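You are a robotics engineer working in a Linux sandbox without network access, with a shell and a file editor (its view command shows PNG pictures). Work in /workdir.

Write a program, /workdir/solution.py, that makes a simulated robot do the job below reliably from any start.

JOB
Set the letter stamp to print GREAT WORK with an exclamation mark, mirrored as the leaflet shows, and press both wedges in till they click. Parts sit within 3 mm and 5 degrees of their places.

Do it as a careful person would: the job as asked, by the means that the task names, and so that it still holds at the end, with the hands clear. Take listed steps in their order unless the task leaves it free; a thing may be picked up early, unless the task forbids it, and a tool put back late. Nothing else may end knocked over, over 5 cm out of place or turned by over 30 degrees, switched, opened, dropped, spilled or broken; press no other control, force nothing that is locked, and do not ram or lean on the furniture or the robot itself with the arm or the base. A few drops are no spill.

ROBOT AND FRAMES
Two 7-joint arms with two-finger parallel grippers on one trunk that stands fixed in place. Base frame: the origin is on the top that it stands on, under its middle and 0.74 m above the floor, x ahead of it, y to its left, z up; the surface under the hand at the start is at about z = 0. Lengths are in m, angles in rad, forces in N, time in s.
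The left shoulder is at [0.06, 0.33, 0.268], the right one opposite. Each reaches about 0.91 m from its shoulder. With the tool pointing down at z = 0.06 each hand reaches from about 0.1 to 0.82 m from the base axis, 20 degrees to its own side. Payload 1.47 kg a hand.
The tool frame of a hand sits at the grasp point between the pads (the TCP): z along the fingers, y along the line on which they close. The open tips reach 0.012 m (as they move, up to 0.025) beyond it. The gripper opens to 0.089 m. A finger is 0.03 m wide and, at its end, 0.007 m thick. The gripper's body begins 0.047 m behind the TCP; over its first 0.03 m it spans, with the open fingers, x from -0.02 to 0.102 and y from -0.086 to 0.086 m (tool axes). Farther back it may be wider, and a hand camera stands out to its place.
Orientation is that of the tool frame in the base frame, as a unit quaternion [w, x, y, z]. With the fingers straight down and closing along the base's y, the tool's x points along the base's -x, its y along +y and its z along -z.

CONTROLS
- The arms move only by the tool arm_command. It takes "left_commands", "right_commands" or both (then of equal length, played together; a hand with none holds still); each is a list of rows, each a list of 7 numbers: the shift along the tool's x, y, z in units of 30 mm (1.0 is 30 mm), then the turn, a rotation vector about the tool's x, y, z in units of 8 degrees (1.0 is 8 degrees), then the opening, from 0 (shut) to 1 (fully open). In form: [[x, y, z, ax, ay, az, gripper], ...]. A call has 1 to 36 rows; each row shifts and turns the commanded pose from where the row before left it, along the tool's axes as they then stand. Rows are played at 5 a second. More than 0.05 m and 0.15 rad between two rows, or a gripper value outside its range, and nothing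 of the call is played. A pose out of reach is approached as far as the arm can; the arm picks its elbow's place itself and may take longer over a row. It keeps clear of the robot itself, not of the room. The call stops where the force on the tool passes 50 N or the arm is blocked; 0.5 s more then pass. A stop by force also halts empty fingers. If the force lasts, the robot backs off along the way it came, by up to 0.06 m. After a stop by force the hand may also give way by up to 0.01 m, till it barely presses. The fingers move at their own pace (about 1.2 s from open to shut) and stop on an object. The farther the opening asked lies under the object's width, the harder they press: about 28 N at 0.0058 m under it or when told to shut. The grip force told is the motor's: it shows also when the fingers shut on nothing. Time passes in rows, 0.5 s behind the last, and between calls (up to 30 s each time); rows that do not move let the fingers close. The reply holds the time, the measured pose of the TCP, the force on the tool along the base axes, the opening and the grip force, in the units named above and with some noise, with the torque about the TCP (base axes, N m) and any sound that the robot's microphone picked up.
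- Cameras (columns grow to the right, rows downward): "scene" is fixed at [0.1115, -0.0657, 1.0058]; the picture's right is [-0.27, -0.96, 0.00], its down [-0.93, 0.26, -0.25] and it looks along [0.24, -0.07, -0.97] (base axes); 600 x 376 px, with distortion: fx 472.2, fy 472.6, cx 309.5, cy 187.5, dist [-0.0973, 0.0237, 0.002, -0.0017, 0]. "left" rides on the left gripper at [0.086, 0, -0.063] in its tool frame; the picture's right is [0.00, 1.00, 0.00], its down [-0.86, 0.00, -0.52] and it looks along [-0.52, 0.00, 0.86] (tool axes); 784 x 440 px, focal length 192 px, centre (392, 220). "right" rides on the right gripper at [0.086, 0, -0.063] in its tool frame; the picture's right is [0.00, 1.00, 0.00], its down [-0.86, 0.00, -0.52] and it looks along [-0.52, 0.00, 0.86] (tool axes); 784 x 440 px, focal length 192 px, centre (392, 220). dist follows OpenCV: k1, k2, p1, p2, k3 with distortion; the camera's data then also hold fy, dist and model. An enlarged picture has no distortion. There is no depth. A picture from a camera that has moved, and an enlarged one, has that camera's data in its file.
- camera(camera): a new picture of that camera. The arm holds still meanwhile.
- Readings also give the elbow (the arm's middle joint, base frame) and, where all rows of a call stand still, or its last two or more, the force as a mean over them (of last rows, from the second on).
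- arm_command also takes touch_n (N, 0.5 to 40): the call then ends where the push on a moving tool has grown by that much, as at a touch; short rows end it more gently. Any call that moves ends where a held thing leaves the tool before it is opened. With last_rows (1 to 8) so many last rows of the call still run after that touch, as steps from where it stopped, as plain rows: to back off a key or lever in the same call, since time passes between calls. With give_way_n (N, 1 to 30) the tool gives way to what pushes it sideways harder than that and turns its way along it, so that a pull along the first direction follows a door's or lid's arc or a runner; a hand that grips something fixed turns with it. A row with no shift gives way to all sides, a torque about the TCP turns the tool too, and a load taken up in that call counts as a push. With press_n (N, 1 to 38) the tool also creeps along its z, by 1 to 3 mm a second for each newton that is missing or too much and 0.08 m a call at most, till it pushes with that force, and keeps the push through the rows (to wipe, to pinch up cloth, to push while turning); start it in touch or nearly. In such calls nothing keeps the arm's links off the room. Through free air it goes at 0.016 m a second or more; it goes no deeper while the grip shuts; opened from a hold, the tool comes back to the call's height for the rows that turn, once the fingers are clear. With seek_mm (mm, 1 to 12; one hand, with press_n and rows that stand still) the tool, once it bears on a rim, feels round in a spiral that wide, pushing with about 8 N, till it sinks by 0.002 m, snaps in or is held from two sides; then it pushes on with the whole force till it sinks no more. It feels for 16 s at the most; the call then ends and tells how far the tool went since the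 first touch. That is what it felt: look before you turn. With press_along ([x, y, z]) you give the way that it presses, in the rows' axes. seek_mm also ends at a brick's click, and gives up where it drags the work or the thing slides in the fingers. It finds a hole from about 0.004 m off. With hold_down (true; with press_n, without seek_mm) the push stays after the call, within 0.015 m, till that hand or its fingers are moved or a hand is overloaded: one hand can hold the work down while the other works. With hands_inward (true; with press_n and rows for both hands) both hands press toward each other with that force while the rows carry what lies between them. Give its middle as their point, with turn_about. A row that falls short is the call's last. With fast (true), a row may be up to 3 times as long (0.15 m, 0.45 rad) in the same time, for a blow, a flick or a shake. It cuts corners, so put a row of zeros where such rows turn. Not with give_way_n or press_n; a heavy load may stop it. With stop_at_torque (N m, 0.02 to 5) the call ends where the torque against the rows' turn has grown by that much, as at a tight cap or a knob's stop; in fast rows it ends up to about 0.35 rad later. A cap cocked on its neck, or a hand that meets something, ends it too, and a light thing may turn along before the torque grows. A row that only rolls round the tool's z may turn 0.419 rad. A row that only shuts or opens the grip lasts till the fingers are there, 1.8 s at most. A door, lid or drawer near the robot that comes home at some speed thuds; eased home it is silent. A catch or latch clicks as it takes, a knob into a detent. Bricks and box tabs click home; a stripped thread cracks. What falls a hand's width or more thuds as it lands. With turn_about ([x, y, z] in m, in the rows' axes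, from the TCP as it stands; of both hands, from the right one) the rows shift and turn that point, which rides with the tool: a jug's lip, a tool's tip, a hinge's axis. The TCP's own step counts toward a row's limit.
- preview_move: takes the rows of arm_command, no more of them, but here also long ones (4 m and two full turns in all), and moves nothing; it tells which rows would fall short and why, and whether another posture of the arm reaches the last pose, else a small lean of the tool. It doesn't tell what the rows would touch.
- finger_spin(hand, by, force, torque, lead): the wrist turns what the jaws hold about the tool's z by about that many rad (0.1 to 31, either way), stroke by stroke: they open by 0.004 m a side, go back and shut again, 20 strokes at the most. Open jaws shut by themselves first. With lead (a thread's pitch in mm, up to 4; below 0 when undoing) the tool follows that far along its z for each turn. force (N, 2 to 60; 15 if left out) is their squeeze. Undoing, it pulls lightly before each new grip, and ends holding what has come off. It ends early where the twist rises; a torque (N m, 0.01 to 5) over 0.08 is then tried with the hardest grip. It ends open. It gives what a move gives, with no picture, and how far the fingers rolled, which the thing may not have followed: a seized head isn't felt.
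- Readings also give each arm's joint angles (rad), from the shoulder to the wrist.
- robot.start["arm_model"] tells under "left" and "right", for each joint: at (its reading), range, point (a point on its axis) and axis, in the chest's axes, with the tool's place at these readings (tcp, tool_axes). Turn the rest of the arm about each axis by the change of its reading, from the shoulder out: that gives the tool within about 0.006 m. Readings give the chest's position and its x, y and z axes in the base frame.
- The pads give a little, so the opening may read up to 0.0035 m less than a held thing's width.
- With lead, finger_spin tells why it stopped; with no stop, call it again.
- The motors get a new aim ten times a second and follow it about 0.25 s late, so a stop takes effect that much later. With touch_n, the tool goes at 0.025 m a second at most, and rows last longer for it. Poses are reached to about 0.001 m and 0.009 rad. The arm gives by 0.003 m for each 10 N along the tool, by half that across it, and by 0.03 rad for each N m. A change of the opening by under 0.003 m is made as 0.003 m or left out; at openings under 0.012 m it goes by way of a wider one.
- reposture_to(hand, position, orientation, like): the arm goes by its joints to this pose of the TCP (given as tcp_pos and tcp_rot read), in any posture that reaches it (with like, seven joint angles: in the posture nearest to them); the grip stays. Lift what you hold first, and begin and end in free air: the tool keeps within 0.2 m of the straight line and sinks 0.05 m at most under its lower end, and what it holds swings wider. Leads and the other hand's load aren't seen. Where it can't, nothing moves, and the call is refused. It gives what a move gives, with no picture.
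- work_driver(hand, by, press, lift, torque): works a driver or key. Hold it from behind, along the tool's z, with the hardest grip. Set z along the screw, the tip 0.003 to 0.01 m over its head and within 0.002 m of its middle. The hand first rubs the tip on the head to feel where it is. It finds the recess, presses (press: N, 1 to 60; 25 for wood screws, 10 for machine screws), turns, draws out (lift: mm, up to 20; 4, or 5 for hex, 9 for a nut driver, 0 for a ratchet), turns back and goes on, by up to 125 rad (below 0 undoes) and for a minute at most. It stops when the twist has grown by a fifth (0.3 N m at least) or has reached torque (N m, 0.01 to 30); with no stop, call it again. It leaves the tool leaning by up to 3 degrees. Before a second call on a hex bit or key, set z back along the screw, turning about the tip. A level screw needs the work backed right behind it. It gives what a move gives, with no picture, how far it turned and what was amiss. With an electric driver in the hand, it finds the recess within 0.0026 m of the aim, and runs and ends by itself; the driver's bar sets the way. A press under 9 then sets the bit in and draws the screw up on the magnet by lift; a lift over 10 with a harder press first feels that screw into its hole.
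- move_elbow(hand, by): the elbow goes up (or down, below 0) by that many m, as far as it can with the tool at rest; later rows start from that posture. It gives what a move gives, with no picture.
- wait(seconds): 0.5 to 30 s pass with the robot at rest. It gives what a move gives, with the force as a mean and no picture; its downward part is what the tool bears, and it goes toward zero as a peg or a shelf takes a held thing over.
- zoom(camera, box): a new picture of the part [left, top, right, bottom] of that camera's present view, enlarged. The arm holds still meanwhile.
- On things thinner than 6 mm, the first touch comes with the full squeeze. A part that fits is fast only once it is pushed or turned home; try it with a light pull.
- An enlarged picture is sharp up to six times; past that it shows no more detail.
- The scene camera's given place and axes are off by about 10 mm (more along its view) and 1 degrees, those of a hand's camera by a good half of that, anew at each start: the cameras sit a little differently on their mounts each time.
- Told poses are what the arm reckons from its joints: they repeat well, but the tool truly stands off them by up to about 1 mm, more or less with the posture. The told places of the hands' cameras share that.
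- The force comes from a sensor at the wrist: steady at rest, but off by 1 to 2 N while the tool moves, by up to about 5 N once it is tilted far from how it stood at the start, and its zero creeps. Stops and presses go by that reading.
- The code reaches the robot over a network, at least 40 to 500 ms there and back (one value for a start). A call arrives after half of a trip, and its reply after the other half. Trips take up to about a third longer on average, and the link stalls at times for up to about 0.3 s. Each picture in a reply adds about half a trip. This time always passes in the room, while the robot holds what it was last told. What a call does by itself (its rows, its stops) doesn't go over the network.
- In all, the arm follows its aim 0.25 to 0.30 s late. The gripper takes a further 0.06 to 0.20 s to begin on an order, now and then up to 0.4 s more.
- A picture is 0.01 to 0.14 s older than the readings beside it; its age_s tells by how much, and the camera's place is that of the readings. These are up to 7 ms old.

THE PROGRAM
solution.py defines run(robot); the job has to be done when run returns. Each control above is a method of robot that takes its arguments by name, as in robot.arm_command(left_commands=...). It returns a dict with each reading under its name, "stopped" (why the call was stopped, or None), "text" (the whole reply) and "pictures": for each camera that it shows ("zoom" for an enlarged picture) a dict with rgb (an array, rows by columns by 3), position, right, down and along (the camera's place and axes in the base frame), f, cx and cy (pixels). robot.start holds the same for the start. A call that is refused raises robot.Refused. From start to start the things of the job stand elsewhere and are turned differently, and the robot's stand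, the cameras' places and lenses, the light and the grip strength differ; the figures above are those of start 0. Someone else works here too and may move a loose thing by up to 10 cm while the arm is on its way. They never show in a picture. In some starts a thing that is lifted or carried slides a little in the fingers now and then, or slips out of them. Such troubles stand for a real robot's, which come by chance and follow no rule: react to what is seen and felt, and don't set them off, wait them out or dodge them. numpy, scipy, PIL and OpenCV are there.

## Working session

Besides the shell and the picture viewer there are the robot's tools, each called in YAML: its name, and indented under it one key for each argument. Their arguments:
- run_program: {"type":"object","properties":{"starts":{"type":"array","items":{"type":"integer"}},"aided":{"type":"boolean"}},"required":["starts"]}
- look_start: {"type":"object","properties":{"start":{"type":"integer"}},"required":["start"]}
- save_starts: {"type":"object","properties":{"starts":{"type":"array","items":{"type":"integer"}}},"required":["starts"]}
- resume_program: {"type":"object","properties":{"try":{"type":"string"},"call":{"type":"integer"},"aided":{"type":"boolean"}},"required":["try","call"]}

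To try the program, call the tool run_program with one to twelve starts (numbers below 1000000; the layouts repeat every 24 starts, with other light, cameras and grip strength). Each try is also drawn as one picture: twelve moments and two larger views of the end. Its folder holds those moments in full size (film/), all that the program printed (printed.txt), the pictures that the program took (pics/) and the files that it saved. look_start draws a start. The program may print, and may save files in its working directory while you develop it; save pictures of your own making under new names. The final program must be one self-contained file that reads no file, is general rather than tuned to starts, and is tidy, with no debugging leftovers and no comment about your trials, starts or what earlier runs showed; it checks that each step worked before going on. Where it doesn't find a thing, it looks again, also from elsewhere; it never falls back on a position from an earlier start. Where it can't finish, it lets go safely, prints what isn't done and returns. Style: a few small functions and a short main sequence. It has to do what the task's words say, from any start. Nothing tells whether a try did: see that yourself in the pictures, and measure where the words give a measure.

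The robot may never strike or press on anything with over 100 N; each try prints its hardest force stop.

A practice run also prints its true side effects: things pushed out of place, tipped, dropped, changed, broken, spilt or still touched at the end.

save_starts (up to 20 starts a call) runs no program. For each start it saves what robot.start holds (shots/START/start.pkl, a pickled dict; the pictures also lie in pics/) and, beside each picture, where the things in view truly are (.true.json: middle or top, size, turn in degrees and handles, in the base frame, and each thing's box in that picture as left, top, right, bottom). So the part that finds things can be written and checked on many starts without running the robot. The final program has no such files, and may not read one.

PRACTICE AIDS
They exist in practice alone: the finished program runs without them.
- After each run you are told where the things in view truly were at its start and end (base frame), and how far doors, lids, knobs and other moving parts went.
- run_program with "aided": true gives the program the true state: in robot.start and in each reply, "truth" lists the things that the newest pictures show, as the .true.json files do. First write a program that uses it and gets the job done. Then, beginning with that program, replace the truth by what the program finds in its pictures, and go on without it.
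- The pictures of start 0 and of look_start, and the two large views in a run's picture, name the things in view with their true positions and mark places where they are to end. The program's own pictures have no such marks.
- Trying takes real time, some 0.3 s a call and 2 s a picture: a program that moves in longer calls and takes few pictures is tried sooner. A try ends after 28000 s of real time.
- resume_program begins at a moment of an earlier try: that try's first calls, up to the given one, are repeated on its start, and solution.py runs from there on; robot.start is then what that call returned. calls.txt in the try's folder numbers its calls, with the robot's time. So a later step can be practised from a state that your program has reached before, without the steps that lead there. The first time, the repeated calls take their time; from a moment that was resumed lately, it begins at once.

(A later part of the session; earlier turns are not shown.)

```bash
cd /workdir && cat src/a_geometry.py src/b_kit.py src/c_arm.py
```

```text
"""Set the letter stamp to GREAT WORK! and lock both lines with their wedges.

The right hand does the job with its own camera; the left one is parked.  Lengths are in mm and
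angles in degrees.  A pose is a 4x4 matrix in the base frame.  A stop is a pose of the tool written
as (x, y, z, yaw, pitch): yaw is the heading of the camera's side, a positive pitch lowers that side.
"""
from collections import Counter, namedtuple
from functools import lru_cache
from itertools import islice, product
from operator import itemgetter

import cv2
import numpy as np
from numpy.linalg import inv
from scipy import ndimage
from scipy.spatial.transform import Rotation

SHOULDER = np.array([60, -330, 268])


class Trouble(Exception):
    """A step did not work."""


class Missing(Trouble):
    """The frame or a part is not to be seen, so the table has to be looked over anew."""


# ---------------------------------------------------------------------------------------- geometry

def pose(x=0, y=0, z=0, yaw=0, pitch=0, roll=0):
    """The pose with this place and these angles; arrays give an array of poses."""
    values = np.stack(np.broadcast_arrays(x, y, z, yaw, pitch, roll), -1).astype(float)
    flat = values.reshape(-1, 6)
    out = np.tile(np.eye(4), (len(flat), 1, 1))
    out[:, :3, :3] = Rotation.from_euler('ZYX', flat[:, 3:], degrees=True).as_matrix()
    out[:, :3, 3] = flat[:, :3]
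    return out.reshape(values.shape[:-1] + (4, 4))


def compose(rotation, place):
    out = np.eye(4)
    out[:3, :3], out[:3, 3] = rotation.as_matrix(), place
    return out


def apply(matrix, points):
    return np.asarray(points, float) @ np.swapaxes(matrix[..., :3, :3], -1, -2) + matrix[..., None, :3, 3]


def place_of(matrix):
    return matrix[..., :3, 3]


def yaw_of(matrix):
    return np.degrees(np.arctan2(matrix[..., 1, 0], matrix[..., 0, 0]))


def apart(first, second):
    """The distance and the angle between two poses."""
    step = inv(first) @ second
    return np.linalg.norm(place_of(step)), np.degrees(Rotation.from_matrix(step[:3, :3]).magnitude())


def flat_distance(first, second):
    return np.linalg.norm(first[..., :2] - second[..., :2], axis=-1)


def inside(points, area):
    """Which points lie over the area, given by its lowest and highest x, y."""
    return ((points[..., :2] > area[0]) & (points[..., :2] < area[1])).all(-1)


def wrap(angle, period=360):
    return (angle + period / 2) % period - period / 2


def tool_pose(stops):
    return pose(*np.moveaxis(np.asarray(stops, float), -1, 0), roll=180)


def bearing(place):
    x, y = np.moveaxis(np.asarray(place)[..., :2] - SHOULDER[:2], -1, 0)
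    return np.degrees(np.arctan2(y, x))


def stop_of(tool):
    """The stop of a tool pose; the yaw is written so that the wrist never turns through its end stop."""
    ahead = bearing(place_of(tool))
    angles = np.stack([ahead + wrap(yaw_of(tool) - ahead), -np.degrees(np.arcsin(tool[..., 2, 0]))], -1)
    return np.concatenate([place_of(tool), angles], -1)


def swung(stop, place):
    """The stop taken to another place, with the wrist left as it is."""
    return np.array([*place, stop[3] + bearing(place) - bearing(stop), stop[4]])


def raised(stop, by):
    return stop + np.array([0, 0, by, 0, 0])


def steps_along(stops, shift, turn):
    """Fill in between the stops (of one route or of many) so that no step is longer than given."""
    stops = np.asarray(stops, float)
    legs = [stops[..., :1, :]]
    for k in range(stops.shape[-2] - 1):
        start, way = stops[..., k:k + 1, :], np.diff(stops[..., k:k + 2, :], axis=-2)
        count = int(np.ceil(max(np.linalg.norm(way[..., :3], axis=-1).max() / shift,
                                np.linalg.norm(way[..., 3:], axis=-1).max() / turn, 1e-9)))
        legs.append(start + way * np.arange(1, count + 1)[:, None] / count)
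    return np.concatenate(legs, -2)


def clearance(centres, radii, boxes):
    """How far the balls (..., n, 3) stay from the boxes, each given as (pose, half size, padding)."""
    least = np.full(centres.shape[:-2], np.inf)
    for where, half, padding in boxes:
        outside = np.maximum(np.abs((centres - place_of(where)) @ where[:3, :3]) - half, 0)
        gaps = np.sqrt(np.einsum('...i,...i', outside, outside)) - radii - padding
        least = np.minimum(least, gaps.min(-1))
    return least


# ----------------------------------------------------------------------------------------- the kit
# The x of the frame and of each part runs along the lines of type, y toward the letters' heads.

POCKET, NOTCH = np.array([125.9, 66.4]), 17
FLOOR, RIM, BAR_TOP, TYPE_TOP = 12, 22.1, 26, 39  # heights in the frame
RELIEF = 2                                        # how far a letter stands out of its block
LINES = ('GREAT', 'WORK!')
WIDTHS = {'G': 24, 'R': 21, 'E': 19, 'A': 24, 'T': 21, 'W': 28, 'O': 23, 'K': 22, '!': 15, 'wedge': 14}
SIZES = {**{kind: (width - 0.6, 23.4, 25) for kind, width in WIDTHS.items()},
         'wedge': (13.4, 23.4, 23.4), 'bar': (138.6, 15.5, 13.8), 'frame': (153.2, 89.9, RIM)}
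SYMMETRIC = ('O', 'bar', 'wedge')                 # these look and work the same after half a turn
GLYPHS = {                                        # outlines as seen on the blocks; holes run clockwise
    'G': ['-3.3 9.2 -6.4 7.8 -7.8 6.3 -8.6 4.5 -5 3.6 -3.5 5.4 -2 6.2 .8 6.3 2.7 5.6 4.1 4.4 4.9 2.4 5.1 -1.7 '
          '4.1 -4.3 3.2 -5.4 1 -6.5 -1.6 -6.5 -3.9 -5.9 -5.2 -5 -5.2 -2.3 -1 -2.3 -1 .5 -8.9 .5 -8.9 -6.4 -5.9 -8.4 '
          '-2.1 -9.4 2.3 -9.3 4.2 -8.7 6.2 -7.4 7.5 -6.1 8.4 -3.9 8.9 -1.3 8.9 2.3 7.6 5.8 5.6 7.8 3.2 9 .8 9.4'],
    'R': ['-6.2 7.7 -7.3 5.4 -7.4 2 -5.9 -.3 -3.5 -1.7 -8.4 -9.4 -4.1 -9.4 .2 -2.3 4.5 -2.3 4.5 -9.4 8.4 -9.4 '
          '8.4 9.4 -2.1 9.4 -4.2 8.9', '-3.6 4.3 -2.9 5.7 -1.3 6.4 4.5 6.4 4.5 .8 -1.1 .8 -2.6 1.3 -3.6 2.9'],
    'E': ['-6.8 9.4 -6.8 6.4 3.6 6.4 3.6 1.8 -6 1.8 -6 -1.4 3.6 -1.4 3.6 -6.2 -7.4 -6.2 -7.4 -9.4 7.4 -9.4 7.4 9.4'],
    'A': ['-2.4 9.4 -9.2 -9.4 -5.2 -9.4 -3.5 -4.6 3.5 -4.6 5.2 -9.4 9.2 -9.4 2.4 9.4', '0 6.1 2.6 -1.7 -2.6 -1.7'],
    'T': ['-8 9.4 -8 6.2 -1.9 6.2 -1.9 -9.4 1.9 -9.4 1.9 6.2 8 6.2 8 9.4'],
    'W': ['11.8 9.4 8.1 9.4 5.2 -4.9 2 9.4 -2 9.4 -5.2 -4.9 -8.1 9.4 -11.8 9.4 -7.4 -9.4 -3 -9.4 0 5 3 -9.4 7.4 -9.4'],
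    'O': ['1.5 9.4 -1.5 9.4 -4.1 8.7 -6.2 7.5 -7.2 6.5 -8.6 4.1 -9.2 1.5 -9.2 -1.5 -8.4 -4.4 -7.3 -6.3 -5.3 -8.1 '
          '-1.6 -9.4 1.6 -9.4 5.3 -8.1 7.3 -6.3 8.4 -4.4 9.2 -1.5 9.2 1.5 8.6 4.1 7.2 6.5 6.2 7.5 4.1 8.7',
          '1.2 6.4 2.9 5.7 4.3 4.2 5.2 1.6 5.2 -1.4 4.5 -3.9 3.5 -5.3 1.4 -6.3 -1.4 -6.3 -3.5 -5.3 -4.5 -3.9 '
          '-5.2 -1.4 -5.2 1.6 -4.3 4.2 -2.9 5.7 -1.2 6.4'],
    'K': ['-8.3 9.4 -.3 1.4 -8.8 -9.4 -4.2 -9.4 2.5 -.8 4.7 -2.5 4.7 -9.4 8.8 -9.4 8.8 9.4 4.7 9.4 4.7 1.2 -3.5 9.4'],
    '!': ['-1.9 -5.8 -1.9 -9.4 1.9 -9.4 1.9 -5.8', '-1.9 9.4 -1.6 -3.8 1.6 -3.8 1.9 9.4'],
}
GLYPHS = {kind: [np.array(text.split(), float).reshape(-1, 2) for text in texts] for kind, texts in GLYPHS.items()}
SHEET = pose(roll=60)                             # the leaflet's sheet, from the middle of its foot
DRAWINGS = [(0, 48, 1), (134, 44, 1), (-133, 214, 1), (-108, 28, 0.4), (-119, 114, 0.5), (-10, 130, 0.5),
            (148, 128, 0.5), (1, 214, 0.5), (120, 203, 0.5)]              # middle on the sheet, darkness
CUBE = np.array(list(product((-1, 1), repeat=3)), float)
UPRIGHT = [pose()]
TOPPLED = [pose(pitch=90), pose(pitch=-90), pose(roll=90), pose(roll=-90), pose(roll=180)]
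WEDGE_RESTS = [pose(), pose(pitch=90), pose(roll=90), pose(roll=180)]
FRAME_BODY = [((0, 0, -5), (76.6, 45, 6)), *(((0, y, 0), (76.6, 5.9, 11)) for y in (-39.1, 39.1)),
              *(((x, 0, 0), (6.9, 45, 11)) for x in (-69.8, 69.8))]       # floor and walls: middle, half size
HANDLES = [((x, 0, 0), (17, 12, 11)) for x in (-93, 93)]


def profile(kind):
    """A part's side view (x, z) about its middle; the wedge tapers toward its foot."""
    x, _, z = np.array(SIZES[kind]) / 2
    half = [(x - 2.5, -z), (x, 7 - z), (x, z)] if kind == 'wedge' else [(x, -z), (x, z)]
    return np.array(half + [(-u, v) for u, v in half[::-1]])


def sides(outline):
    """The sides of a closed outline: start, end and outward direction."""
    ends = np.roll(outline, -1, 0)
    along = (ends - outline) / np.linalg.norm(ends - outline, axis=1, keepdims=True)
    return zip(outline, ends, along[:, ::-1] * (1, -1))


@lru_cache
def edges_of(kind, lettered):
    """A part's edges: start, end, and two directions, from either of which the edge can be seen."""
    _, y, z = np.array(SIZES[kind]) / 2
    faces, edges = list(sides(profile(kind))), []
    for (a, b, out), (_, _, after) in zip(faces, faces[1:] + faces[:1]):
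        edges += [[(a[0], s * y, a[1]), (b[0], s * y, b[1]), (out[0], 0, out[1]), (0, s, 0)] for s in (-1, 1)]
        edges.append([(b[0], -y, b[1]), (b[0], y, b[1]), (out[0], 0, out[1]), (after[0], 0, after[1])])
    for outline in GLYPHS.get(kind, []) if lettered else []:
        for a, b, out in sides(outline):
            for side, level in ((out, z), (-out, z + RELIEF)):
                edges.append([(*a, level), (*b, level), (*side, 0), (*side, 0)])
    for u, v in product(*POCKET[:, None] / 2 * (-1, 1)) if kind == 'frame' else []:
        edges += [[(u, v, z), (*end, z), (0, 0, 1), (0, 0, 1)] for end in ((0, v), (u, np.sign(v) * NOTCH / 2))]
    return np.array(edges)


class Thing:
    """The frame, or a loose part, with the pose of its middle."""

    def __init__(self, kind, where):
        self.kind, self.pose = kind, where
        self.size = np.array(SIZES[kind], float)

    @property
    def place(self):
        return place_of(self.pose)

    @property
    def upright(self):
        return self.stance((0, 0, 1)) == 1

    def stance(self, up):
        """1 if it is upright with this direction up; the less, the more quarter turns it takes to get it so."""
        x, _, z = np.round(up @ self.pose[:3, :3])
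        return min(abs(z) + abs(x) / 2, 1) if self.kind == 'bar' else z

    def moved(self, by):
        return Thing(self.kind, by @ self.pose)

    def turned_like(self, other):
        """The same thing, with its axes turned half round if that changes nothing and suits the other pose."""
        flip = self.kind in SYMMETRIC and np.trace(self.pose[:3, :2].T @ other[:3, :2]) < 0
        return Thing(self.kind, self.pose @ pose(yaw=180 * flip))

    def settled(self):
        """The same thing at rest on the table, on the side that it has most nearly down."""
        up = self.pose[:3, np.abs(self.pose[2, :3]).argmax()]
        level, _ = Rotation.align_vectors([(0, 0, np.sign(up[2]))], [up])
        return resting(self.kind, *self.place[:2], compose(level * Rotation.from_matrix(self.pose[:3, :3]), 0))

    def corners(self):
        return apply(self.pose, [(x, s * self.size[1] / 2, z) for x, z in profile(self.kind) for s in (-1, 1)])

    def box(self, padding=0):
        """The box around it, a raised letter included."""
        relief = RELIEF * (self.kind in GLYPHS)
        return self.pose @ pose(z=relief / 2), (self.size + (0, 0, relief)) / 2, padding

    def boxes(self, pieces, padding):
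        return [(self.pose @ pose(*middle), np.array(half), padding) for middle, half in pieces]

    def squared(self):
        """The same thing, given in the tool's axes, as the closing fingers centre and turn it."""
        across = self.pose[:3, np.abs(self.pose[1, :3]).argmax()]
        turn, _ = Rotation.align_vectors([(0, np.sign(across[1]), 0)], [across])
        return Thing(self.kind, compose(turn * Rotation.from_matrix(self.pose[:3, :3]), self.place * (1, 0, 1)))


class Stray(Thing):
    """A part that lies askew or on something else.  Its pose is rough; it reaches up to top."""

    def __init__(self, kind, where, top):
        super().__init__(kind, where)
        self.top = top


def resting(kind, x, y, turn):
    """A thing turned this way that lies on the table at x, y."""
    thing = Thing(kind, pose(x, y) @ turn)
    thing.pose[2, 3] = RELIEF * (kind in GLYPHS and turn[2, 2] < -0.9) - thing.corners()[:, 2].min()
    return thing


def leaflet_box(leaflet, padding):
    return leaflet @ SHEET @ pose(0, 150, -100), np.array([210, 150, 100]), padding


def assembly():
    """The parts in the leaflet's order, each at its place in the frame's axes."""
    def seated(kind, x, y):
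        return Thing(kind, pose(x, y, FLOOR + (SIZES[kind][2] - RIM) / 2))

    letters, wedges = [], []
    for line, y in zip(LINES, (20.6, -20.6)):
        kinds = [*line, 'wedge']
        room = np.array([WIDTHS[kind] + 0.4 for kind in kinds])
        *blocks, wedge = map(seated, kinds, room.sum() / 2 - np.cumsum(room) + room / 2, [y] * len(kinds))
        letters, wedges = letters + blocks, wedges + [wedge]
    return [seated('bar', 0, 0), *letters, *wedges]


# ----------------------------------------------------------------------------------------- the arm

TIPS = 24.9                       # how far the nearly shut fingertips reach beyond the TCP
FINGER = 30                       # a finger's width
FULL_OPENING = 88.8
FAST, CARRY, SLOW, CREEP = 220, 110, 25, 6        # mm/s


def hand_balls(opening):
    """Balls (x, y, z, radius) that fill the fingers, their links, the gripper and its camera."""
    tips = TIPS - 13 * (opening / FULL_OPENING) ** 3
    balls = [(x, side * (opening / 2 + 3.5), tips - back, 4)
             for side in (-1, 1) for x in (-11, -4, 4, 11) for back in (4, 13, 23, 34)]
    for side in (-1, 1):
        balls += [(0, side * (opening / 2 + 13), -26, 17), (0, side * (opening / 2 + 21), -48, 21),
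                  (18, side * 28, -90, 24), (-18, side * 28, -90, 24)]
    balls += [(0, 0, -125, 52), (0, 0, -175, 48), (0, 0, -225, 48), (50, 0, -90, 20), (84, 0, -68, 23)]
    return np.array(balls, float)


class Chain:
    """The right arm's kinematics, worked out for many postures at once."""

    def __init__(self, start):
        model, chest = start['arm_model']['right'], np.array(start['chest position'])
        self.zero = np.array(model['at'])
        self.low, self.high = (np.array(model['range']) + (0.05, -0.05)).T
        self.high[3] += 0.09      # the arm gains this much by swinging its fully bent elbow aside
        self.points = 1000 * (model['point'] + chest)
        self.axes = model['axis'] / np.linalg.norm(model['axis'], axis=1, keepdims=True)
        self.cross = np.cross(np.eye(3), self.axes[:, None])
        self.tool = compose(Rotation.from_matrix(np.transpose(model['tool_axes'])), 1000 * (model['tcp'] + chest))

    def forward(self, joints):
        """The tool's poses, and the points and directions of the joints' axes."""
        link, points, axes = np.tile(np.eye(4), (len(joints), 1, 1)), [], []
        for point, axis, cross, angle in zip(self.points, self.axes, self.cross, (joints - self.zero).T):
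            points.append(link[:, :3, :3] @ point + place_of(link))
            axes.append(link[:, :3, :3] @ axis)
            sin, cos = np.sin(angle)[:, None, None], np.cos(angle)[:, None, None]
            link[:, :3, :3] = link[:, :3, :3] @ (np.eye(3) + sin * cross + (1 - cos) * cross @ cross)
            link[:, :3, 3] = points[-1] - link[:, :3, :3] @ point
        return link @ self.tool, np.stack(points, 1), np.stack(axes, 1)

    def solve(self, joints, goals, rounds):
        """Change the joints as little as takes the tool to its goals; also tells where that worked."""
        for _ in range(rounds):
            tools, points, axes = self.forward(joints)
            turns = Rotation.from_matrix(goals[:, :3, :3] @ tools[:, :3, :3].transpose(0, 2, 1)).as_rotvec()
            error = np.concatenate([place_of(goals - tools) / 1000, 0.3 * turns], 1)
            slopes = np.concatenate([np.cross(axes, place_of(tools)[:, None] - points) / 1000, 0.3 * axes], 2)
            normal = slopes.transpose(0, 2, 1) @ slopes + 1e-4 * np.eye(6)
            step = (slopes @ np.linalg.solve(normal, error[..., None]))[..., 0]
            joints = joints + step / np.maximum(1, np.abs(step).max(1, keepdims=True) / 0.4)
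        within = ((joints > self.low) & (joints < self.high)).all(1)
        return joints, within & (np.linalg.norm(error, axis=1) < 2e-3)

    def postures(self, stops):
        """The plain elbow-up posture at each of these stops, and where there is one."""
        stops = np.asarray(stops)
        seeds = np.tile([0, -0.4, 0, 2.3, 0, 1.2, 0], (len(stops), 1))
        seeds[:, 0], seeds[:, 6] = np.radians([bearing(stops), bearing(stops) - stops[:, 3]])
        return self.solve(seeds, tool_pose(stops), 12)

    def follow(self, joints, tools):
        """Which paths (routes, steps, 4, 4) the arm can follow, and where its forearm passes."""
        able, forearms = np.ones(len(joints), bool), []
        for goals in tools.swapaxes(0, 1):
            joints, reached = self.solve(joints, goals, 3)
            able &= reached
            _, points, axes = self.forward(joints)
            forearms.append(points[:, 4:5] - axes[:, 4:5] * np.array([0, 100, 200, 300])[:, None])
        return able, np.concatenate(forearms, 1)


def read_tool(reply, hand='right'):
    w, x, y, z = reply[hand + '_tcp_rot']
    return compose(Rotation.from_quat([x, y, z, w]), 1000 * np.array(reply[hand + '_tcp_pos']))


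def rows_through(tools, opening):
    steps = inv(tools[:-1]) @ tools[1:]
    turns = Rotation.from_matrix(steps[:, :3, :3]).as_rotvec(degrees=True)
    return np.c_[place_of(steps) / 30, turns / 8, np.full(len(steps), opening / FULL_OPENING)].tolist()


def reposture(robot, hand, stop, like):
    x, y, z, w = Rotation.from_matrix(tool_pose(stop)[:3, :3]).as_quat()
    try:
        return robot.reposture_to(hand=hand, position=[v / 1000 for v in stop[:3]], orientation=[w, x, y, z],
                                  like=list(like))
    except robot.Refused:
        return None


def park_left_arm(robot):
    """Straight up, then out to its own side."""
    tool = read_tool(robot.start, 'left')
    lift = np.linspace(0, max(450 - tool[2, 3], 1), 12)
    robot.arm_command(left_commands=rows_through(pose(z=lift) @ tool, FULL_OPENING))
    reposture(robot, 'left', (330, 650, 450, 0, 0), (-0.7, 0, 0, 1.5, 0, 1.6, -0.7))


class Arm:
    """The right arm.  It keeps the commanded stop (aim) beside the last readings."""

    def __init__(self, robot):
        self.robot, self.chain, self.opening, self.clicks = robot, Chain(robot.start), FULL_OPENING, 0
        self.note(robot.start)
        self.aim = stop_of(self.tool)

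    def note(self, reply):
        self.reply, self.tool, self.width = reply, read_tool(reply), 1000 * reply['right_width']
        self.joints = np.array(reply['right_joint angles'])
        self.clicks += any(sound in reply['text'].partition('heard')[2] for sound in ('snap', 'click'))

    def jump(self, stop):
        """Go by the joints to a stop high above the table; False if that can't be done."""
        (joints,), (able,) = self.chain.postures([stop])
        reply = able and reposture(self.robot, 'right', stop, joints)
        if reply:
            self.note(reply)
            self.aim = stop_of(self.tool) if reply['stopped'] else np.array(stop, float)
        return bool(reply) and not reply['stopped']

    def play(self, rows, **options):
        for first in range(0, len(rows), 36):
            self.note(self.robot.arm_command(right_commands=rows[first:first + 36], **options))
            if self.reply['stopped']:
                self.aim = stop_of(self.tool)
                return False
        return True

    def move(self, *stops, speed=FAST, **options):
        """Go through the stops in straight lines; False if something stopped the arm."""
        path = steps_along([self.aim, *stops], speed / 5, 8)
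        self.aim = path[-1]
        return len(path) == 1 or self.play(rows_through(tool_pose(path), self.opening), **options)

    def can_follow(self, route):
        rows = rows_through(tool_pose(steps_along([self.aim, *route], 150, 30)), self.opening)
        return not rows or 'fall short' not in self.robot.preview_move(right_commands=rows[:36])['text']

    def grip(self, opening):
        self.opening = opening
        return self.play([[0] * 6 + [opening / FULL_OPENING]] * 2)
```

```bash
cd /workdir && cat src/f_plan.py src/g_bench.py
```

```text
# ---------------------------------------------------------------------------------------- planning

HOME = np.array([320, -150, 280])
HOVER = 50                        # the height above a grip from which the hand looks, and at which it carries
PLAY = 14                         # how much wider than a part the fingers open
Grip = namedtuple('Grip', 'stop width cost stance')                       # stance: the best that it can give the part
ROBOT = [*((pose(*SHOULDER[:2] * (1, side), 150), np.array([1, 1, 150]), 72) for side in (-1, 1)),  # the columns
         (pose(-40, 0, 150), np.array([1, 1, 150]), 58),                  # the trunk and its bracket
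         (pose(-20, 0, 200), np.array([55, 40, 130]), 8)]


def leeway(tools, balls, boxes):
    """How far the hand stays from the boxes, and all of it but the fingers from the table."""
    centres, bulky = apply(tools, balls[:, :3]), balls[:, 3] > 10
    return np.minimum(clearance(centres, balls[:, 3], boxes), (centres[..., 2] - balls[:, 3])[..., bulky].min(-1) - 4)


def ways(start, goal, rise):
    """Routes to a goal by way of the stop above it: the straight one, and two along lanes in front of the robot."""
    above = raised(goal, rise)
    level = max(start[2], above[2])
    yield [start, (2 * start + above) / 3, (start + 2 * above) / 3, above, goal]
    for lane in (345, 400):
        yield [start, swung(start, (lane, start[1], level)), swung(above, (lane, goal[1], level)), above, goal]


def routes_to(arm, goals, costs, rise, balls, boxes):
    """The goals that the arm reaches with room to spare, the cheapest first: each one's number and route."""
    room = leeway(tool_pose(goals), balls, boxes)
    costs = costs - np.minimum(room, 6)
    order = [k for k in np.argsort(costs) if room[k] > 0]
    order = np.array(order)[arm.chain.postures(goals[order])[1]] if order else []
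    least = min(leeway(tool_pose(arm.aim), balls, boxes) - 1, 0)
    for first in range(0, min(len(order), 96), 12):
        numbers = np.repeat(order[first:first + 12], 3)
        routes = np.array([way for k in numbers[::3] for way in ways(arm.aim, goals[k], rise)])
        tools = tool_pose(steps_along(routes, 15, 6))
        able, forearms = arm.chain.follow(np.tile(arm.joints, (len(routes), 1)), tools)
        room = leeway(tools, balls, boxes)
        able &= (room.min(1) > least) & (clearance(forearms, 50, boxes[len(ROBOT):]) > 0)
        length = np.linalg.norm(np.diff(routes[..., :3], axis=1), axis=2).sum(1)
        total = costs[numbers] + length / 200 - np.minimum(room, 25).mean(1) / 2
        yield from ((numbers[k], routes[k, 1:]) for k in np.argsort(total) if able[k])


def plan(arm, goals, *options):
    """The first of those that the robot's own preview agrees with, or None."""
    choices = islice(routes_to(arm, np.array(goals), *options), 15) if len(goals) else []
    return next((choice for choice in choices if arm.can_follow(choice[1])), None)


def grip_stop(part, yaw, pitch, shift, level):
    """The fingertips' middle lies shift toward the camera from the part's middle, their low corner at level."""
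    tips = pose(*part.place[:2], level + FINGER / 2 * abs(np.sin(np.radians(pitch))), yaw) @ pose(shift)
    return stop_of(tips @ pose(pitch=pitch, roll=180) @ pose(z=-TIPS))


def setting_grips(part):
    """Grips that can take an upright part into the frame: above the bar, and clear of its neighbour."""
    shift, level = (0, 3) if part.kind == 'bar' else ((FINGER - part.size[0]) / 2 + 1, 15.7)
    return [Grip(grip_stop(part, yaw_of(part.pose) + turn, 0, sign * shift, level), part.size[1], 0, 1)
            for turn, sign in ((0, -1), (180, 1)) if part.upright]


def landings(held):
    """The ways to stand a held part on the table, the best first: its stance, the tool's pitch and height,
    and how far the fingertips then stay above the table."""
    found = []
    for down in np.r_[held.pose[:3, :3].T, -held.pose[:3, :3].T]:
        pitch, height = np.arctan2(down[0], down[2]), (held.corners() @ down).max()
        spare = height - TIPS * np.cos(pitch) - FINGER / 2 * abs(np.sin(pitch))
        if abs(down[1]) < 0.7 and -75 < np.degrees(pitch) < 42:
            found.append((held.stance(-down), np.degrees(pitch), height, spare))
    return sorted(found, reverse=True)


def pad_area(held):
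    """How many square mm of a held part's side lie on a finger."""
    spots = apply(held.pose, np.stack(np.meshgrid(*[np.linspace(-0.45, 0.45, 10)] * 3), -1).reshape(-1, 3) * held.size)
    side = held.size.prod() / held.size[np.abs(held.pose[1, :3]).argmax()]
    return side * ((np.abs(spots[:, 0]) < FINGER / 2) & (spots[:, 2] < TIPS)).mean()


def fetching_grips(part):
    """Grips that can take a part from the table to a better place, or stand it up."""
    level, found = max(part.place[2] - 12, 2), []
    axes = [axis for axis in range(3) if abs(part.pose[2, axis]) < 0.5 and part.size[axis] < 40]
    for axis, side, pitch in product(axes, (-90, 90), (0, 12, -12, 22, -22, 35, -35, -45, -68)):
        options, shifts = [], np.arange(-12, 13, 2)
        stops = grip_stop(part, np.degrees(np.arctan2(*part.pose[1::-1, axis])) + side, pitch, shifts, level)
        for stop, shift, tool in zip(stops, shifts, tool_pose(stops)):
            held = part.moved(inv(tool))
            area = min(pad_area(held), 300)
            options += [Grip(stop, part.size[axis], abs(pitch) / 6 + abs(shift) / 10 - area / 20 - 60 * stance, stance)
                        for stance, _, _, spare in landings(held) if area > 60 and spare > 0.5]
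        found += sorted(options, key=lambda grip: grip.cost)[:1]
    return found


def rough_grips(part, heading):
    """Wide grips from any side and at any level, for a part that lies in a tight place or askew."""
    if part.kind == 'bar':
        width, yaws, levels = 22, yaw_of(part.pose) + np.array([0, 180]), np.arange(2, 44, 3)
    else:
        width, yaws, levels = 36, heading + np.arange(0, 360, 15), (2, RIM + 2, BAR_TOP + 1.5, TYPE_TOP + 1.5)
    top = part.top if isinstance(part, Stray) else part.corners()[:, 2].max()
    levels = [level for level in levels if level < max(top - 3, 3)]
    yaw, pitch, shift, level = np.transpose(list(product(yaws, (0, -20, 20, -40), range(-16, 17, 4), levels)))
    costs = np.maximum(level - top + 25, 0) + abs(shift) / 2 + abs(pitch) / 4 + abs(wrap(yaw - yaws[0], 90)) / 8
    return [Grip(stop, width, cost, 0) for stop, cost in zip(grip_stop(part, yaw, pitch, shift, level), costs)]


def can_go_on(arm, part, moves, boxes):
    """For each of the moves of a resting part, whether the hand could then set it, or stand it up further."""
    grips = setting_grips(part) or [grip for grip in fetching_grips(part) if grip.stance > part.stance((0, 0, 1))]
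    if not grips:
        return np.zeros(len(moves))
    tools = (moves[:, None] @ tool_pose([grip.stop for grip in grips])).reshape(-1, 4, 4)
    able = (leeway(tools, hand_balls(26 + PLAY), boxes) > 4) & arm.chain.postures(stop_of(tools))[1]
    return able.reshape(len(moves), -1).any(1)


def rise_over(part):
    """How far the hand rises from a grip to get clear of the part."""
    return HOVER + max(part.corners()[:, 2].max() - 2 * HOVER, 0) * 1.3


def load_balls(held):
    """Balls along the edges of a held part."""
    corners = held.corners()
    points = np.concatenate([held.place + share * (corners - held.place) for share in (0.35, 0.7, 1)])
    return np.c_[points, np.full(len(points), 1)]


def gap_between(part, other):
    return clearance(load_balls(part)[:, :3], 0, [other.box()])


# --------------------------------------------------------------------------------------- the bench

OUTLOOKS = [(330, -180, 0, -28), (250, -190, 170, -22), (320, -40, 90, -25), (330, -310, -90, -25)]
FRAME_SPREAD = (1.5, 1.5, 0.3, 0.7, 0, 0)
TABLE = np.array([(-45, -800), (900, 400)])
RIGHT, LEFT, BACK = 358, 390, 380                 # how far the job's part of the table reaches from the frame


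class Bench:
    """What is known of the table: the frame and the parts set in it, the leaflet and the loose parts."""

    def __init__(self, robot):
        self.arm = Arm(robot)
        self.eye = Eye(self.arm)
        self.frame = self.leaflet = self.held = self.dropped = None
        self.area, self.loose, self.wanted, self.seated = TABLE, [], assembly(), []
        self.bad_grips, self.tried_spots = [], []

    def fixed_boxes(self):
        """The robot, the leaflet, the wall, and the end of the table where other work stands."""
        back, left = self.area[1]
        wall, other_work = (pose(back + 50), (50, 2000, 2000), 0), (pose(580, left + 400), (400, 400, 140), 0)
        return [*ROBOT, leaflet_box(self.leaflet, 7), wall, other_work]

    def seated_boxes(self, padding):
        return [part.moved(self.frame.pose).box(padding) for part in self.seated]

    def loose_boxes(self, padding, but=None):
        return [part.box(padding) for part in self.loose if part is not but]

    def frame_boxes(self):
        return [*self.frame.boxes(FRAME_BODY + HANDLES, 1.5), *self.seated_boxes(1)]

    def boxes(self, but=None):
        return [*self.fixed_boxes(), *self.loose_boxes(1.5, but), *self.frame_boxes()]

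    def coloured_boxes(self):
        """All that is known and could be taken for a block or a wedge."""
        return [leaflet_box(self.leaflet, 2), *self.frame.boxes(HANDLES, 1.5), *self.seated_boxes(1.5)[1:],
                *(part.box(2) for part in self.loose if part.kind != 'bar')]

    def missing(self):
        return list((Counter(slot.kind for slot in self.wanted) - Counter(part.kind for part in self.loose)).elements())

    def go(self, stops):
        """Take the empty hand to the first of the stops that it can reach."""
        choice = plan(self.arm, stops, 10 * np.arange(len(stops)), 0, hand_balls(self.arm.opening), self.boxes())
        return choice is not None and self.arm.move(*choice[1])

    def go_home(self):
        """Up to above the table's middle, and into the plain posture."""
        home = stop_of(tool_pose([*HOME, np.clip(swung(self.arm.aim, HOME)[3], -100, 150), 0]))
        if self.arm.aim[2] < HOME[2] - 1 and not self.go([home]):
            self.arm.move(raised(self.arm.aim, HOME[2] - self.arm.aim[2]), speed=CARRY)
        self.arm.jump(home)

    def outlooks(self, turn):
        """Wide pictures of the table from high above, one side after the other."""
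        for x, y, yaw, pitch in OUTLOOKS:
            stop = self.eye.facing(np.array([x, y, 0]), yaw + turn, pitch, 400)
            if self.arm.jump(stop):
                yield self.eye.overlook()

    def views_around(self, target, distance, zoom):
        """Pictures of a place from each side that the hand can get to."""
        for side in (-90, 0, 90, 170):
            if self.go([self.eye.facing(target, side + turn, pitch, distance + back)
                        for back, turn, pitch in product((0, 60), (0, -25, 25), (0, -15, 12, -30))]):
                yield self.eye.look(target, zoom)

    def find_frame(self):
        """Find the frame and the leaflet, and with the frame's edges the camera's true place on the hand."""
        chance, results = np.random.default_rng(0), []
        for turn, enough in ((0, 0.45), (30, 0.4), (-30, 0.34)):
            far = list(islice(self.outlooks(turn), 2 if turn == 0 else 4))
            if not far:
                continue
            self.frame, _ = find_oblong(far, 'frame', self.area, [], 7)
            if self.area is TABLE:
                self.leaflet = find_leaflet(far, self.frame.pose @ pose(0, 185, -RIM / 2))
            views = far + list(self.views_around(self.frame.place, 200, 2))
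            for mount in self.eye.mount @ pose(*chance.normal(size=(6, 6)) * np.c_[[5, 5, 9, 0.5, 0.5, 0.5]]):
                frame = self.frame.moved(np.eye(4))
                for view in views:
                    view.camera = view.told @ mount
                support = fit(frame, views, (10, 10, 0.5, 2, 0, 0, 7, 7, 12, 0.6, 0.6, 0.6), self.seated_boxes(3),
                              (20, 14, 10, 6, 4, 2.5, 2.5, 2.5, 1.5, 1.5, 1, 0.7))
                results.append((support, frame, inv(views[0].told) @ views[0].camera))
            support, frame, mount = max(results, key=itemgetter(0))
            self.go_home()
            if support > enough:
                self.frame, self.eye.mount = frame, mount
                return
        raise Trouble('the frame was not found')

    def mark_out(self):
        """Take the job's part of the table to lie around the frame, as far as the wall and the other work."""
        x, y, _ = self.frame.place
        self.area = np.array([(TABLE[0, 0], y - RIGHT), (x + BACK, y + LEFT)])

    def start_over(self):
        """Forget the loose parts, and find the frame anew."""
        self.go_home()
        self.find_frame()
        self.loose, self.dropped, self.bad_grips = [], None, []

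    def is_new(self, place, room):
        """Whether the place lies on the job's part of the table, and no known part lies there."""
        return inside(place, self.area) and all(flat_distance(place, part.place) > room for part in self.loose)

    def identify(self, spot):
        """Look closely at a coloured spot: the wedge or upright block that lies there, or None."""
        view = self.eye.look(spot, 6)
        is_red = sample(tints(view), view.project(spot)[None, None])[0, 0, 0] > 0.5
        return recognise([view], spot, *((['wedge'], WEDGE_RESTS) if is_red else (GLYPHS, UPRIGHT)))

    def survey(self, turn):
        """Look the table over and note the loose parts that are not known yet; gives the spots that stay unclear."""
        views, unclear = [], []
        self.go_home()
        for view in self.outlooks(turn):
            views.append(view)
            for spot in coloured_spots(view, [*self.coloured_boxes(), self.frame.box(2)]):
                if set(self.missing()) - {'bar'} and self.is_new(spot, 16) and flat_distance(spot, self.arm.aim) < 480:
                    part = self.identify(spot)
                    if part and self.is_new(part.place, 12):
                        self.loose.append(part)
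                    unclear.append(spot)
            if not self.missing():
                break
        if not views:
            raise Trouble('the table could not be looked over')
        self.leaflet = find_leaflet(views, self.leaflet)
        if 'bar' in self.missing():
            hidden = [*ROBOT, leaflet_box(self.leaflet, 2), self.frame.box(3)]
            bar, score = find_oblong(views, 'bar', self.area, hidden, 3)
            if score > 0.045 and gap_between(bar, self.frame) > 0:
                self.loose.append(bar)
        return [spot for spot in unclear if self.is_new(spot, 16)]

    def examine(self, place, kind):
        """Look at a place from all sides for a part that has fallen, and note how it lies."""
        kinds, known = [kind, *sorted(set(self.missing()) - {kind, 'bar'})], (self.area, self.coloured_boxes())
        for _ in range(2):
            place = np.array([*place[:2], 20])
            views = list(self.views_around(place, *((220, 1.8) if kind == 'bar' else (190, 2.5))))
            if len(views) < 2:
                return
            part = fallen_bar(views, *known, self.frame) if kind == 'bar' else fallen_block(views, place, kinds, *known)
            if not isinstance(part, Stray) or flat_distance(part.place, place) < 60:
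                break
            place = part.place
        if part:
            self.loose.append(part)

    def search(self, kind):
        """Look for the parts of this kind till all are known: where one has just dropped, then everywhere."""
        near, dropped, self.dropped = self.arm.aim, self.dropped, None
        if dropped:
            self.examine(near, dropped)
        for turn in (0, 35, -35):
            if kind not in self.missing():
                return
            if turn:
                self.loose.clear()
            places = sorted([self.frame.place, *self.survey(turn)], key=lambda place: flat_distance(place, near))
            while places and kind in self.missing():
                self.examine(places[0], kind)
                places = [place for place in places[:8] if flat_distance(place, places[0]) > 40]

    def find(self, kind):
        """The loose part of this kind that is to be taken next: a stray, else the handiest one."""
        self.search(kind)
        parts = [part for part in self.loose if part.kind == kind]
        if not parts:
            raise Missing(f'no {kind} was found')
        parts.sort(key=lambda part: flat_distance(part.place, self.frame.place))
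        return max(parts, key=lambda part: (isinstance(part, Stray), part.upright))
```

```bash
cd /workdir && cat src/h_handle.py
```

```text
# ---------------------------------------------------------------------------------------- handling

THINNEST = 7                      # fingers that shut farther than this are empty


def look_again(bench, part):
    """See from above the grip how the part lies now; None if it isn't there."""
    if part.kind != 'bar':
        kinds, rests = (['wedge'], WEDGE_RESTS) if part.kind == 'wedge' else (GLYPHS, UPRIGHT)
        return recognise([bench.eye.look(part.place, 4)], part.place, kinds, rests, expected=part)
    view = bench.eye.look(part.place, 1.7)
    shifts = apply(pose(yaw=yaw_of(part.pose)), list(product(range(-6, 7, 3), range(-24, 25, 8), [0])))
    bar, support = best_fit(part, pose(*shifts.T) @ part.pose, [view], (4, 4, 0, 3, 0, 0), bench.frame_boxes(),
                            (5, 3, 2.5, 1.2, 0.7))
    return along_bar(bar, view, ON_TABLE)[0] if support > 0.3 else None


def approach(bench, part, grips):
    """Go to above the best grip that can be reached and has not failed before; gives it, or None."""
    arm, bad = bench.arm, np.reshape(bench.bad_grips, (-1, 5))
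    grips = [grip for grip in grips if (np.abs(grip.stop - bad).max(1) > 10).all()]
    if not grips:
        return None
    stops, widths, costs, _ = map(np.array, zip(*grips))
    balls = np.r_[hand_balls(widths.max() + PLAY), hand_balls(widths.min() / 2)]
    choice = plan(arm, stops, costs, rise_over(part), balls, bench.boxes(but=part))
    if choice is None:
        return None
    arm.opening = widths[choice[0]] + PLAY
    if not arm.move(*choice[1][:-1]):
        bench.bad_grips.append(choice[1][-1])
        raise Trouble(f'the way to the {part.kind} was blocked')
    return grips[choice[0]]


def take(bench, part, stop, widths):
    """Go down to the stop, grip the part, which is between so and so wide, and lift it."""
    arm, opening = bench.arm, bench.arm.opening
    if arm.move(raised(stop, rise_over(part) - 18), speed=CARRY) and arm.move(stop, speed=SLOW, touch_n=8):
        arm.grip(0)
        if widths[0] < arm.width < widths[1]:
            bench.held = part.moved(inv(arm.tool)).squared()
            carry(bench, raised(stop, HOVER))
            return
        arm.grip(opening)
    arm.move(raised(stop, rise_over(part)), speed=CARRY)
    bench.bad_grips.append(stop)
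    raise Trouble(f'the fingers did not get hold of the {part.kind}')


def pick(bench, part, grips):
    """Lift a part off the table with one of the grips, after a close look; False if none can be reached."""
    grip = approach(bench, part, grips)
    if grip is None:
        return False
    seen = look_again(bench, part)
    bench.loose.remove(part)
    if seen is None:
        bench.bad_grips.append(grip.stop)
        raise Trouble(f'the {part.kind} is not where it was')
    seen = seen.turned_like(part.pose)
    distance, angle = apart(part.pose, seen.pose)
    if seen.kind != part.kind or distance > 6 or angle > 8:
        bench.loose.append(seen)
        raise Trouble(f'the {part.kind} lies otherwise than expected')
    take(bench, seen, stop_of(seen.pose @ inv(part.pose) @ tool_pose(grip.stop)), grip.width + np.array([-5.5, 5.5]))
    if part.kind == 'bar' and (bench.arm.width < 15.1) != (grip.width < 15.1):
        bench.held.pose = bench.held.pose @ pose(roll=90)
        raise Trouble('the bar lies on another side than expected')
    return True


def carry(bench, *stops, speed=CARRY, **options):
    """Move with the held part; False if it was stopped by a touch."""
    arrived = bench.arm.move(*stops, speed=speed, **options)
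    if not arrived:
        bench.arm.grip(0)
    if bench.arm.width < THINNEST:
        bench.dropped, bench.held = bench.held.kind, None
        raise Trouble(f'the {bench.dropped} slipped out')
    return arrived


def check_hold(bench, gripped):
    """See how the part sits in the fingers.  It may have slid since it was gripped, most likely straight down."""
    is_bar, fits = gripped.kind == 'bar', []
    view = bench.eye.look(apply(bench.arm.tool, [gripped.place])[0], 1.5 if is_bar else 4)
    x, z, turn = np.transpose(list(product((0, -4, 4), (0, 4, 8, -4), (0, -6, 6, -14, 14))))
    starts = view.tool @ pose(*gripped.place) @ pose(x, 0, z, pitch=turn) @ pose(*-gripped.place) @ gripped.pose
    doubts = (abs(x) + np.maximum(-z, z / 4) + abs(turn) / 2) / 60
    for count in (1, len(starts)):
        seen, support = best_fit(gripped, starts[:count], [view], IN_HAND, (), (3, 2, 1.2, 0.7), view.tool,
                                 doubts=doubts[:count])
        fits.append(along_bar(seen, view, IN_HAND, view.tool) if is_bar else (seen, support))
        seen, support = max(fits, key=itemgetter(1))
        if support > (0.6 if is_bar else 0.7):
            break
    bench.held = seen.moved(inv(view.tool)) if support > 0.3 else gripped
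    distance, angle = apart(gripped.pose, bench.held.pose)
    if is_bar and (distance > 12 or angle > 6):
        raise Trouble('the bar sits off its middle in the fingers')


def let_go(bench, play):
    """Open the fingers and lift them off the part; gives the part as it is left."""
    arm, part = bench.arm, bench.held.moved(bench.arm.tool)
    arm.grip(arm.width + 2 + play)
    bench.held = None
    arm.move(raised(arm.aim, rise_over(part)), speed=CARRY)
    return part


def free_spots(bench):
    """Places on the table with room around them that the hand can reach from any side."""
    spots = np.array(list(product(range(180, 480, 30), np.arange(*bench.area[:, 1] + (90, -50), 30), [15])))
    reach = flat_distance(spots, SHOULDER)
    room = clearance(spots[:, None], 0, bench.boxes()) * ((reach > 340) & (reach < 620))
    return spots[room >= min(46, room.max() - 10)]


def put_down(bench):
    """Stand the held part on a fresh free spot, as upright as the grip allows; gives it as it is left."""
    arm, held, boxes = bench.arm, bench.held, bench.boxes()
    moves = np.array([pose(*spot[:2], 0, yaw) for spot in free_spots(bench) for yaw in range(-180, 180, 30)])
    bench.tried_spots.append(arm.aim)
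    way = sum(flat_distance(place_of(moves), end) for end in (arm.aim, bench.frame.place))
    stale = sum(flat_distance(place_of(moves), spot) < 90 for spot in bench.tried_spots)
    goals, costs, spares = [], [], []
    for stance, pitch, height, spare in landings(held):
        tool = tool_pose([0, 0, height + max(0.5 - spare, 0), 0, pitch])
        tool[:2, 3] = -place_of(tool @ held.pose)[:2]
        stops = stop_of(moves @ tool)
        merit = 60 * stance + 20 * can_go_on(arm, held.moved(tool), moves, boxes) + 30 * min(spare, 0)
        goals += list(stops)
        costs += list(way / 60 + 12 * stale + abs(stops[:, 3] - arm.aim[3]) / 90 - merit)
        spares += [max(spare - 0.5, 0)] * len(stops)
    choice = plan(arm, goals, np.array(costs), HOVER + 10, np.r_[hand_balls(arm.width + PLAY), load_balls(held)], boxes)
    if choice is None or not carry(bench, *choice[1][:-1]):
        raise Trouble(f'the {held.kind} could not be taken to a free place')
    goal, spare = choice[1][-1], min(spares[choice[0]], 45)
    carry(bench, raised(goal, 14), speed=2 * SLOW)
    carry(bench, raised(goal, -spare), speed=2 * CREEP, touch_n=4)
    return let_go(bench, PLAY).settled()


def fetch(bench, part):
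    """Take a part that lies awkwardly to a free spot, and stand it up if that can be done; False if out of reach."""
    if not isinstance(part, Stray) and pick(bench, part, fetching_grips(part)):
        bench.loose.append(put_down(bench))
        return True
    grip = approach(bench, part, rough_grips(part, yaw_of(bench.frame.pose)))
    if grip:
        bench.loose.remove(part)
        take(bench, part, grip.stop, (THINNEST, 42))
        bench.dropped = put_down(bench).kind
    return grip is not None


def make_room(bench, part):
    """Take away the nearest neighbour of a part that the fingers can't get at."""
    gaps = {other: gap_between(part, other) for other in bench.loose if other is not part}
    if not any(fetch(bench, other) for other in sorted(gaps, key=gaps.get) if gaps[other] < 45):
        bench.loose.remove(part)
        bench.bad_grips.clear()
        raise Trouble(f'the {part.kind} is out of reach')


def check_frame(bench):
    """See where the frame stands now."""
    view = bench.eye.look(bench.frame.place, 1.6)
    hidden = [*bench.seated_boxes(1.5), bench.held.moved(view.tool).box(2)]
    frame, support = best_fit(bench.frame, [bench.frame.pose], [view], FRAME_SPREAD, hidden)
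    if support < 0.3:
        raise Missing('the frame is not where it was')
    bench.frame = frame


def stop_at(bench, slot, x, y, z, yaw=0):
    """The stop that holds the part this far off its place in the frame."""
    return stop_of(bench.frame.pose @ slot.pose @ pose(x, y, z, yaw) @ inv(bench.held.pose))


def above_place(bench, slot):
    return (inv(bench.frame.pose @ slot.pose) @ bench.arm.tool @ bench.held.pose)[2, 3]


def lower_block(bench, slot, attempt):
    """Feel for the rim, move over against the bar, go down into the line and along it to the place.

    Each further attempt goes down farther along the line, in case the block before stands in the way.
    """
    def stops(*path):
        return [stop_at(bench, slot, gap, y * np.sign(slot.place[1]), z + error) for y, z in path]

    room = slot.place[0] + (POCKET[0] - slot.size[0]) / 2
    gap, error, rim = 0 if slot.kind == 'wedge' else -min(2.5 + 4 * attempt, room - 2), 0, RIM - FLOOR
    if not carry(bench, *stops((2, 32), (2, rim + 4)), speed=SLOW, touch_n=6):
        return False
    if not carry(bench, *stops((2, rim - 4)), speed=CREEP, touch_n=4):
        error = above_place(bench, slot) - rim - 0.6
        carry(bench, *stops((2, rim + 1.8), (-1, rim + 1.8)), speed=2 * CREEP)
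    carry(bench, *stops((-1, rim - 4), (0, 1.5), (0, 0.8)), speed=2 * CREEP, touch_n=8)
    height = above_place(bench, slot)
    if height - error > (7 if slot.kind == 'wedge' else 3):
        return False
    if gap:
        carry(bench, stop_at(bench, slot, 0, 0, height), speed=CREEP, touch_n=5)
    return True


def lower_bar(bench, slot):
    """Straight down, and on past a mere scrape; an end that bears on the rim is felt into its notch."""
    arm = bench.arm
    carry(bench, stop_at(bench, slot, 0, 0, 14), speed=SLOW, touch_n=5)
    carry(bench, stop_at(bench, slot, 0, 0, 0.8), speed=CREEP, touch_n=5)
    for feel in (False, True) * 3:
        height = above_place(bench, slot)
        if height < 2.5:
            break
        if not feel:
            carry(bench, raised(arm.aim, 0.8 - height), speed=CREEP, touch_n=5)
            continue
        arm.play([[0] * 7] * 2, press_n=8, seek_mm=3)
        arm.aim = stop_of(arm.tool)
        if above_place(bench, slot) > height - 1:
            break
    return above_place(bench, slot) < 2.5


def set_in_frame(bench, slot):
    """Carry the held part to its place, lower it in and let go."""
    arm, held = bench.arm, bench.held
    turns = (0, 180) if held.kind == 'bar' else (0,)
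    if held.pose[2, 2] > 0:
        held.pose = held.pose @ pose(roll=180)
    balls, boxes = np.r_[hand_balls(arm.width), load_balls(held)], [*bench.fixed_boxes(), *bench.loose_boxes(1.5)]
    choice = plan(arm, [stop_at(bench, slot, 0, 0, 0, turn) for turn in turns], 0, HOVER - FLOOR, balls, boxes)
    if choice is None or not carry(bench, *choice[1][:-1]):
        raise Trouble(f'the {held.kind} could not be taken to the frame')
    held.pose = held.pose @ pose(yaw=turns[choice[0]])
    for attempt in range(4):
        check_frame(bench)
        check_hold(bench, held)
        if lower_bar(bench, slot) if held.kind == 'bar' else lower_block(bench, slot, attempt):
            let_go(bench, 6)
            return
        carry(bench, raised(arm.aim, HOVER - FLOOR - above_place(bench, slot)), speed=SLOW)
    raise Trouble(f'the {held.kind} does not go into its place')


def is_in_place(bench, slot):
    """Whether a picture shows the part within 3 mm and 5 degrees of its place."""
    due = slot.moved(bench.frame.pose)
    view = bench.eye.look(due.place, 1.6 if slot.kind == 'bar' else 4)
    seen, support = best_fit(due, due.pose @ pose(np.array([0, -2, 2])), [view], IN_FRAME)
    distance, angle = apart(due.pose, seen.pose)
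    return support > (0.3 if slot.kind == 'bar' else 0.25) and distance < 3 and angle < 5


def check_seat(bench, slot):
    """Make sure that the part sits in its place; in doubt, see first whether the frame has shifted."""
    viewpoint = bench.arm.aim
    if not is_in_place(bench, slot):
        bench.go_home()
        bench.find_frame()
        if not (bench.go([viewpoint]) and is_in_place(bench, slot)):
            raise Trouble(f'the {slot.kind} does not sit in its place')


def press_wedge(bench, slot, clicks):
    """Press on the wedge with the shut fingertips, harder and harder, till one more click has been heard."""
    arm, wedge = bench.arm, slot.moved(bench.frame.pose)
    yaw = arm.aim[3] + wrap(yaw_of(wedge.pose) - arm.aim[3], 180)
    shift = -np.cos(np.radians(yaw - yaw_of(wedge.pose))) * (FINGER / 2 - 4)
    top = grip_stop(wedge, yaw, 0, shift, FLOOR + slot.size[2])
    arm.grip(0)
    arm.move(raised(top, 12), speed=CARRY)
    for depth in (4, 9, 13, 16, 19, 22):
        if not arm.move(raised(top, -depth), speed=2 * CREEP) or arm.clicks > clicks:
            break
    arm.move(raised(top, HOVER), speed=2 * SLOW)
    return arm.clicks > clicks


def place(bench, slot):
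    """One step toward having the part in its place; True once it is there."""
    part = bench.find(slot.kind)
    bench.go_home()
    if isinstance(part, Stray) or not pick(bench, part, setting_grips(part)):
        if not fetch(bench, part):
            make_room(bench, part)
        return False
    set_in_frame(bench, slot)
    check_seat(bench, slot)
    return True


def set_aside(bench):
    """Free the hand: on a free spot if it gets to one, else on whatever lies below it."""
    try:
        bench.loose.append(put_down(bench))
    except Trouble:
        if bench.held:
            bench.arm.move(raised(bench.arm.aim, TIPS - bench.arm.aim[2]), speed=SLOW, touch_n=4)
            let_go(bench, PLAY)


def install(bench, slot):
    """Find the part for this place and set it there.  A step that fails is begun anew, at times from a new survey."""
    bench.bad_grips, bench.tried_spots, searches = [], [], 0
    for attempt in range(1, 32):
        try:
            if attempt % 8 == 0:
                bench.start_over()
            if place(bench, slot):
                bench.seated.append(slot)
                return
        except Trouble as trouble:
            searches += isinstance(trouble, Missing)
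            if searches > 5:
                raise
            print(f'Trying again: {trouble}.')
            if bench.held:
                set_aside(bench)
            if isinstance(trouble, Missing):
                bench.start_over()
    raise Trouble(f'the {slot.kind} could not be set')


def run(robot):
    bench = Bench(robot)
    try:
        park_left_arm(robot)
        bench.arm.move(raised(bench.arm.aim, max(360 - bench.arm.aim[2], 0)))
        bench.find_frame()
        bench.mark_out()
        while bench.wanted:
            slot, clicks = bench.wanted[0], bench.arm.clicks
            install(bench, slot)
            if slot.kind == 'wedge' and not any(press_wedge(bench, slot, clicks) for _ in range(3)):
                print('Not done: a wedge is in its place but did not click.')
            bench.wanted.remove(slot)
    except (Trouble, robot.Refused) as trouble:
        print(f'Stopped: {trouble}. Not set: {", ".join(slot.kind for slot in bench.wanted)}.')
        if bench.held:
            set_aside(bench)
    bench.go_home()
```

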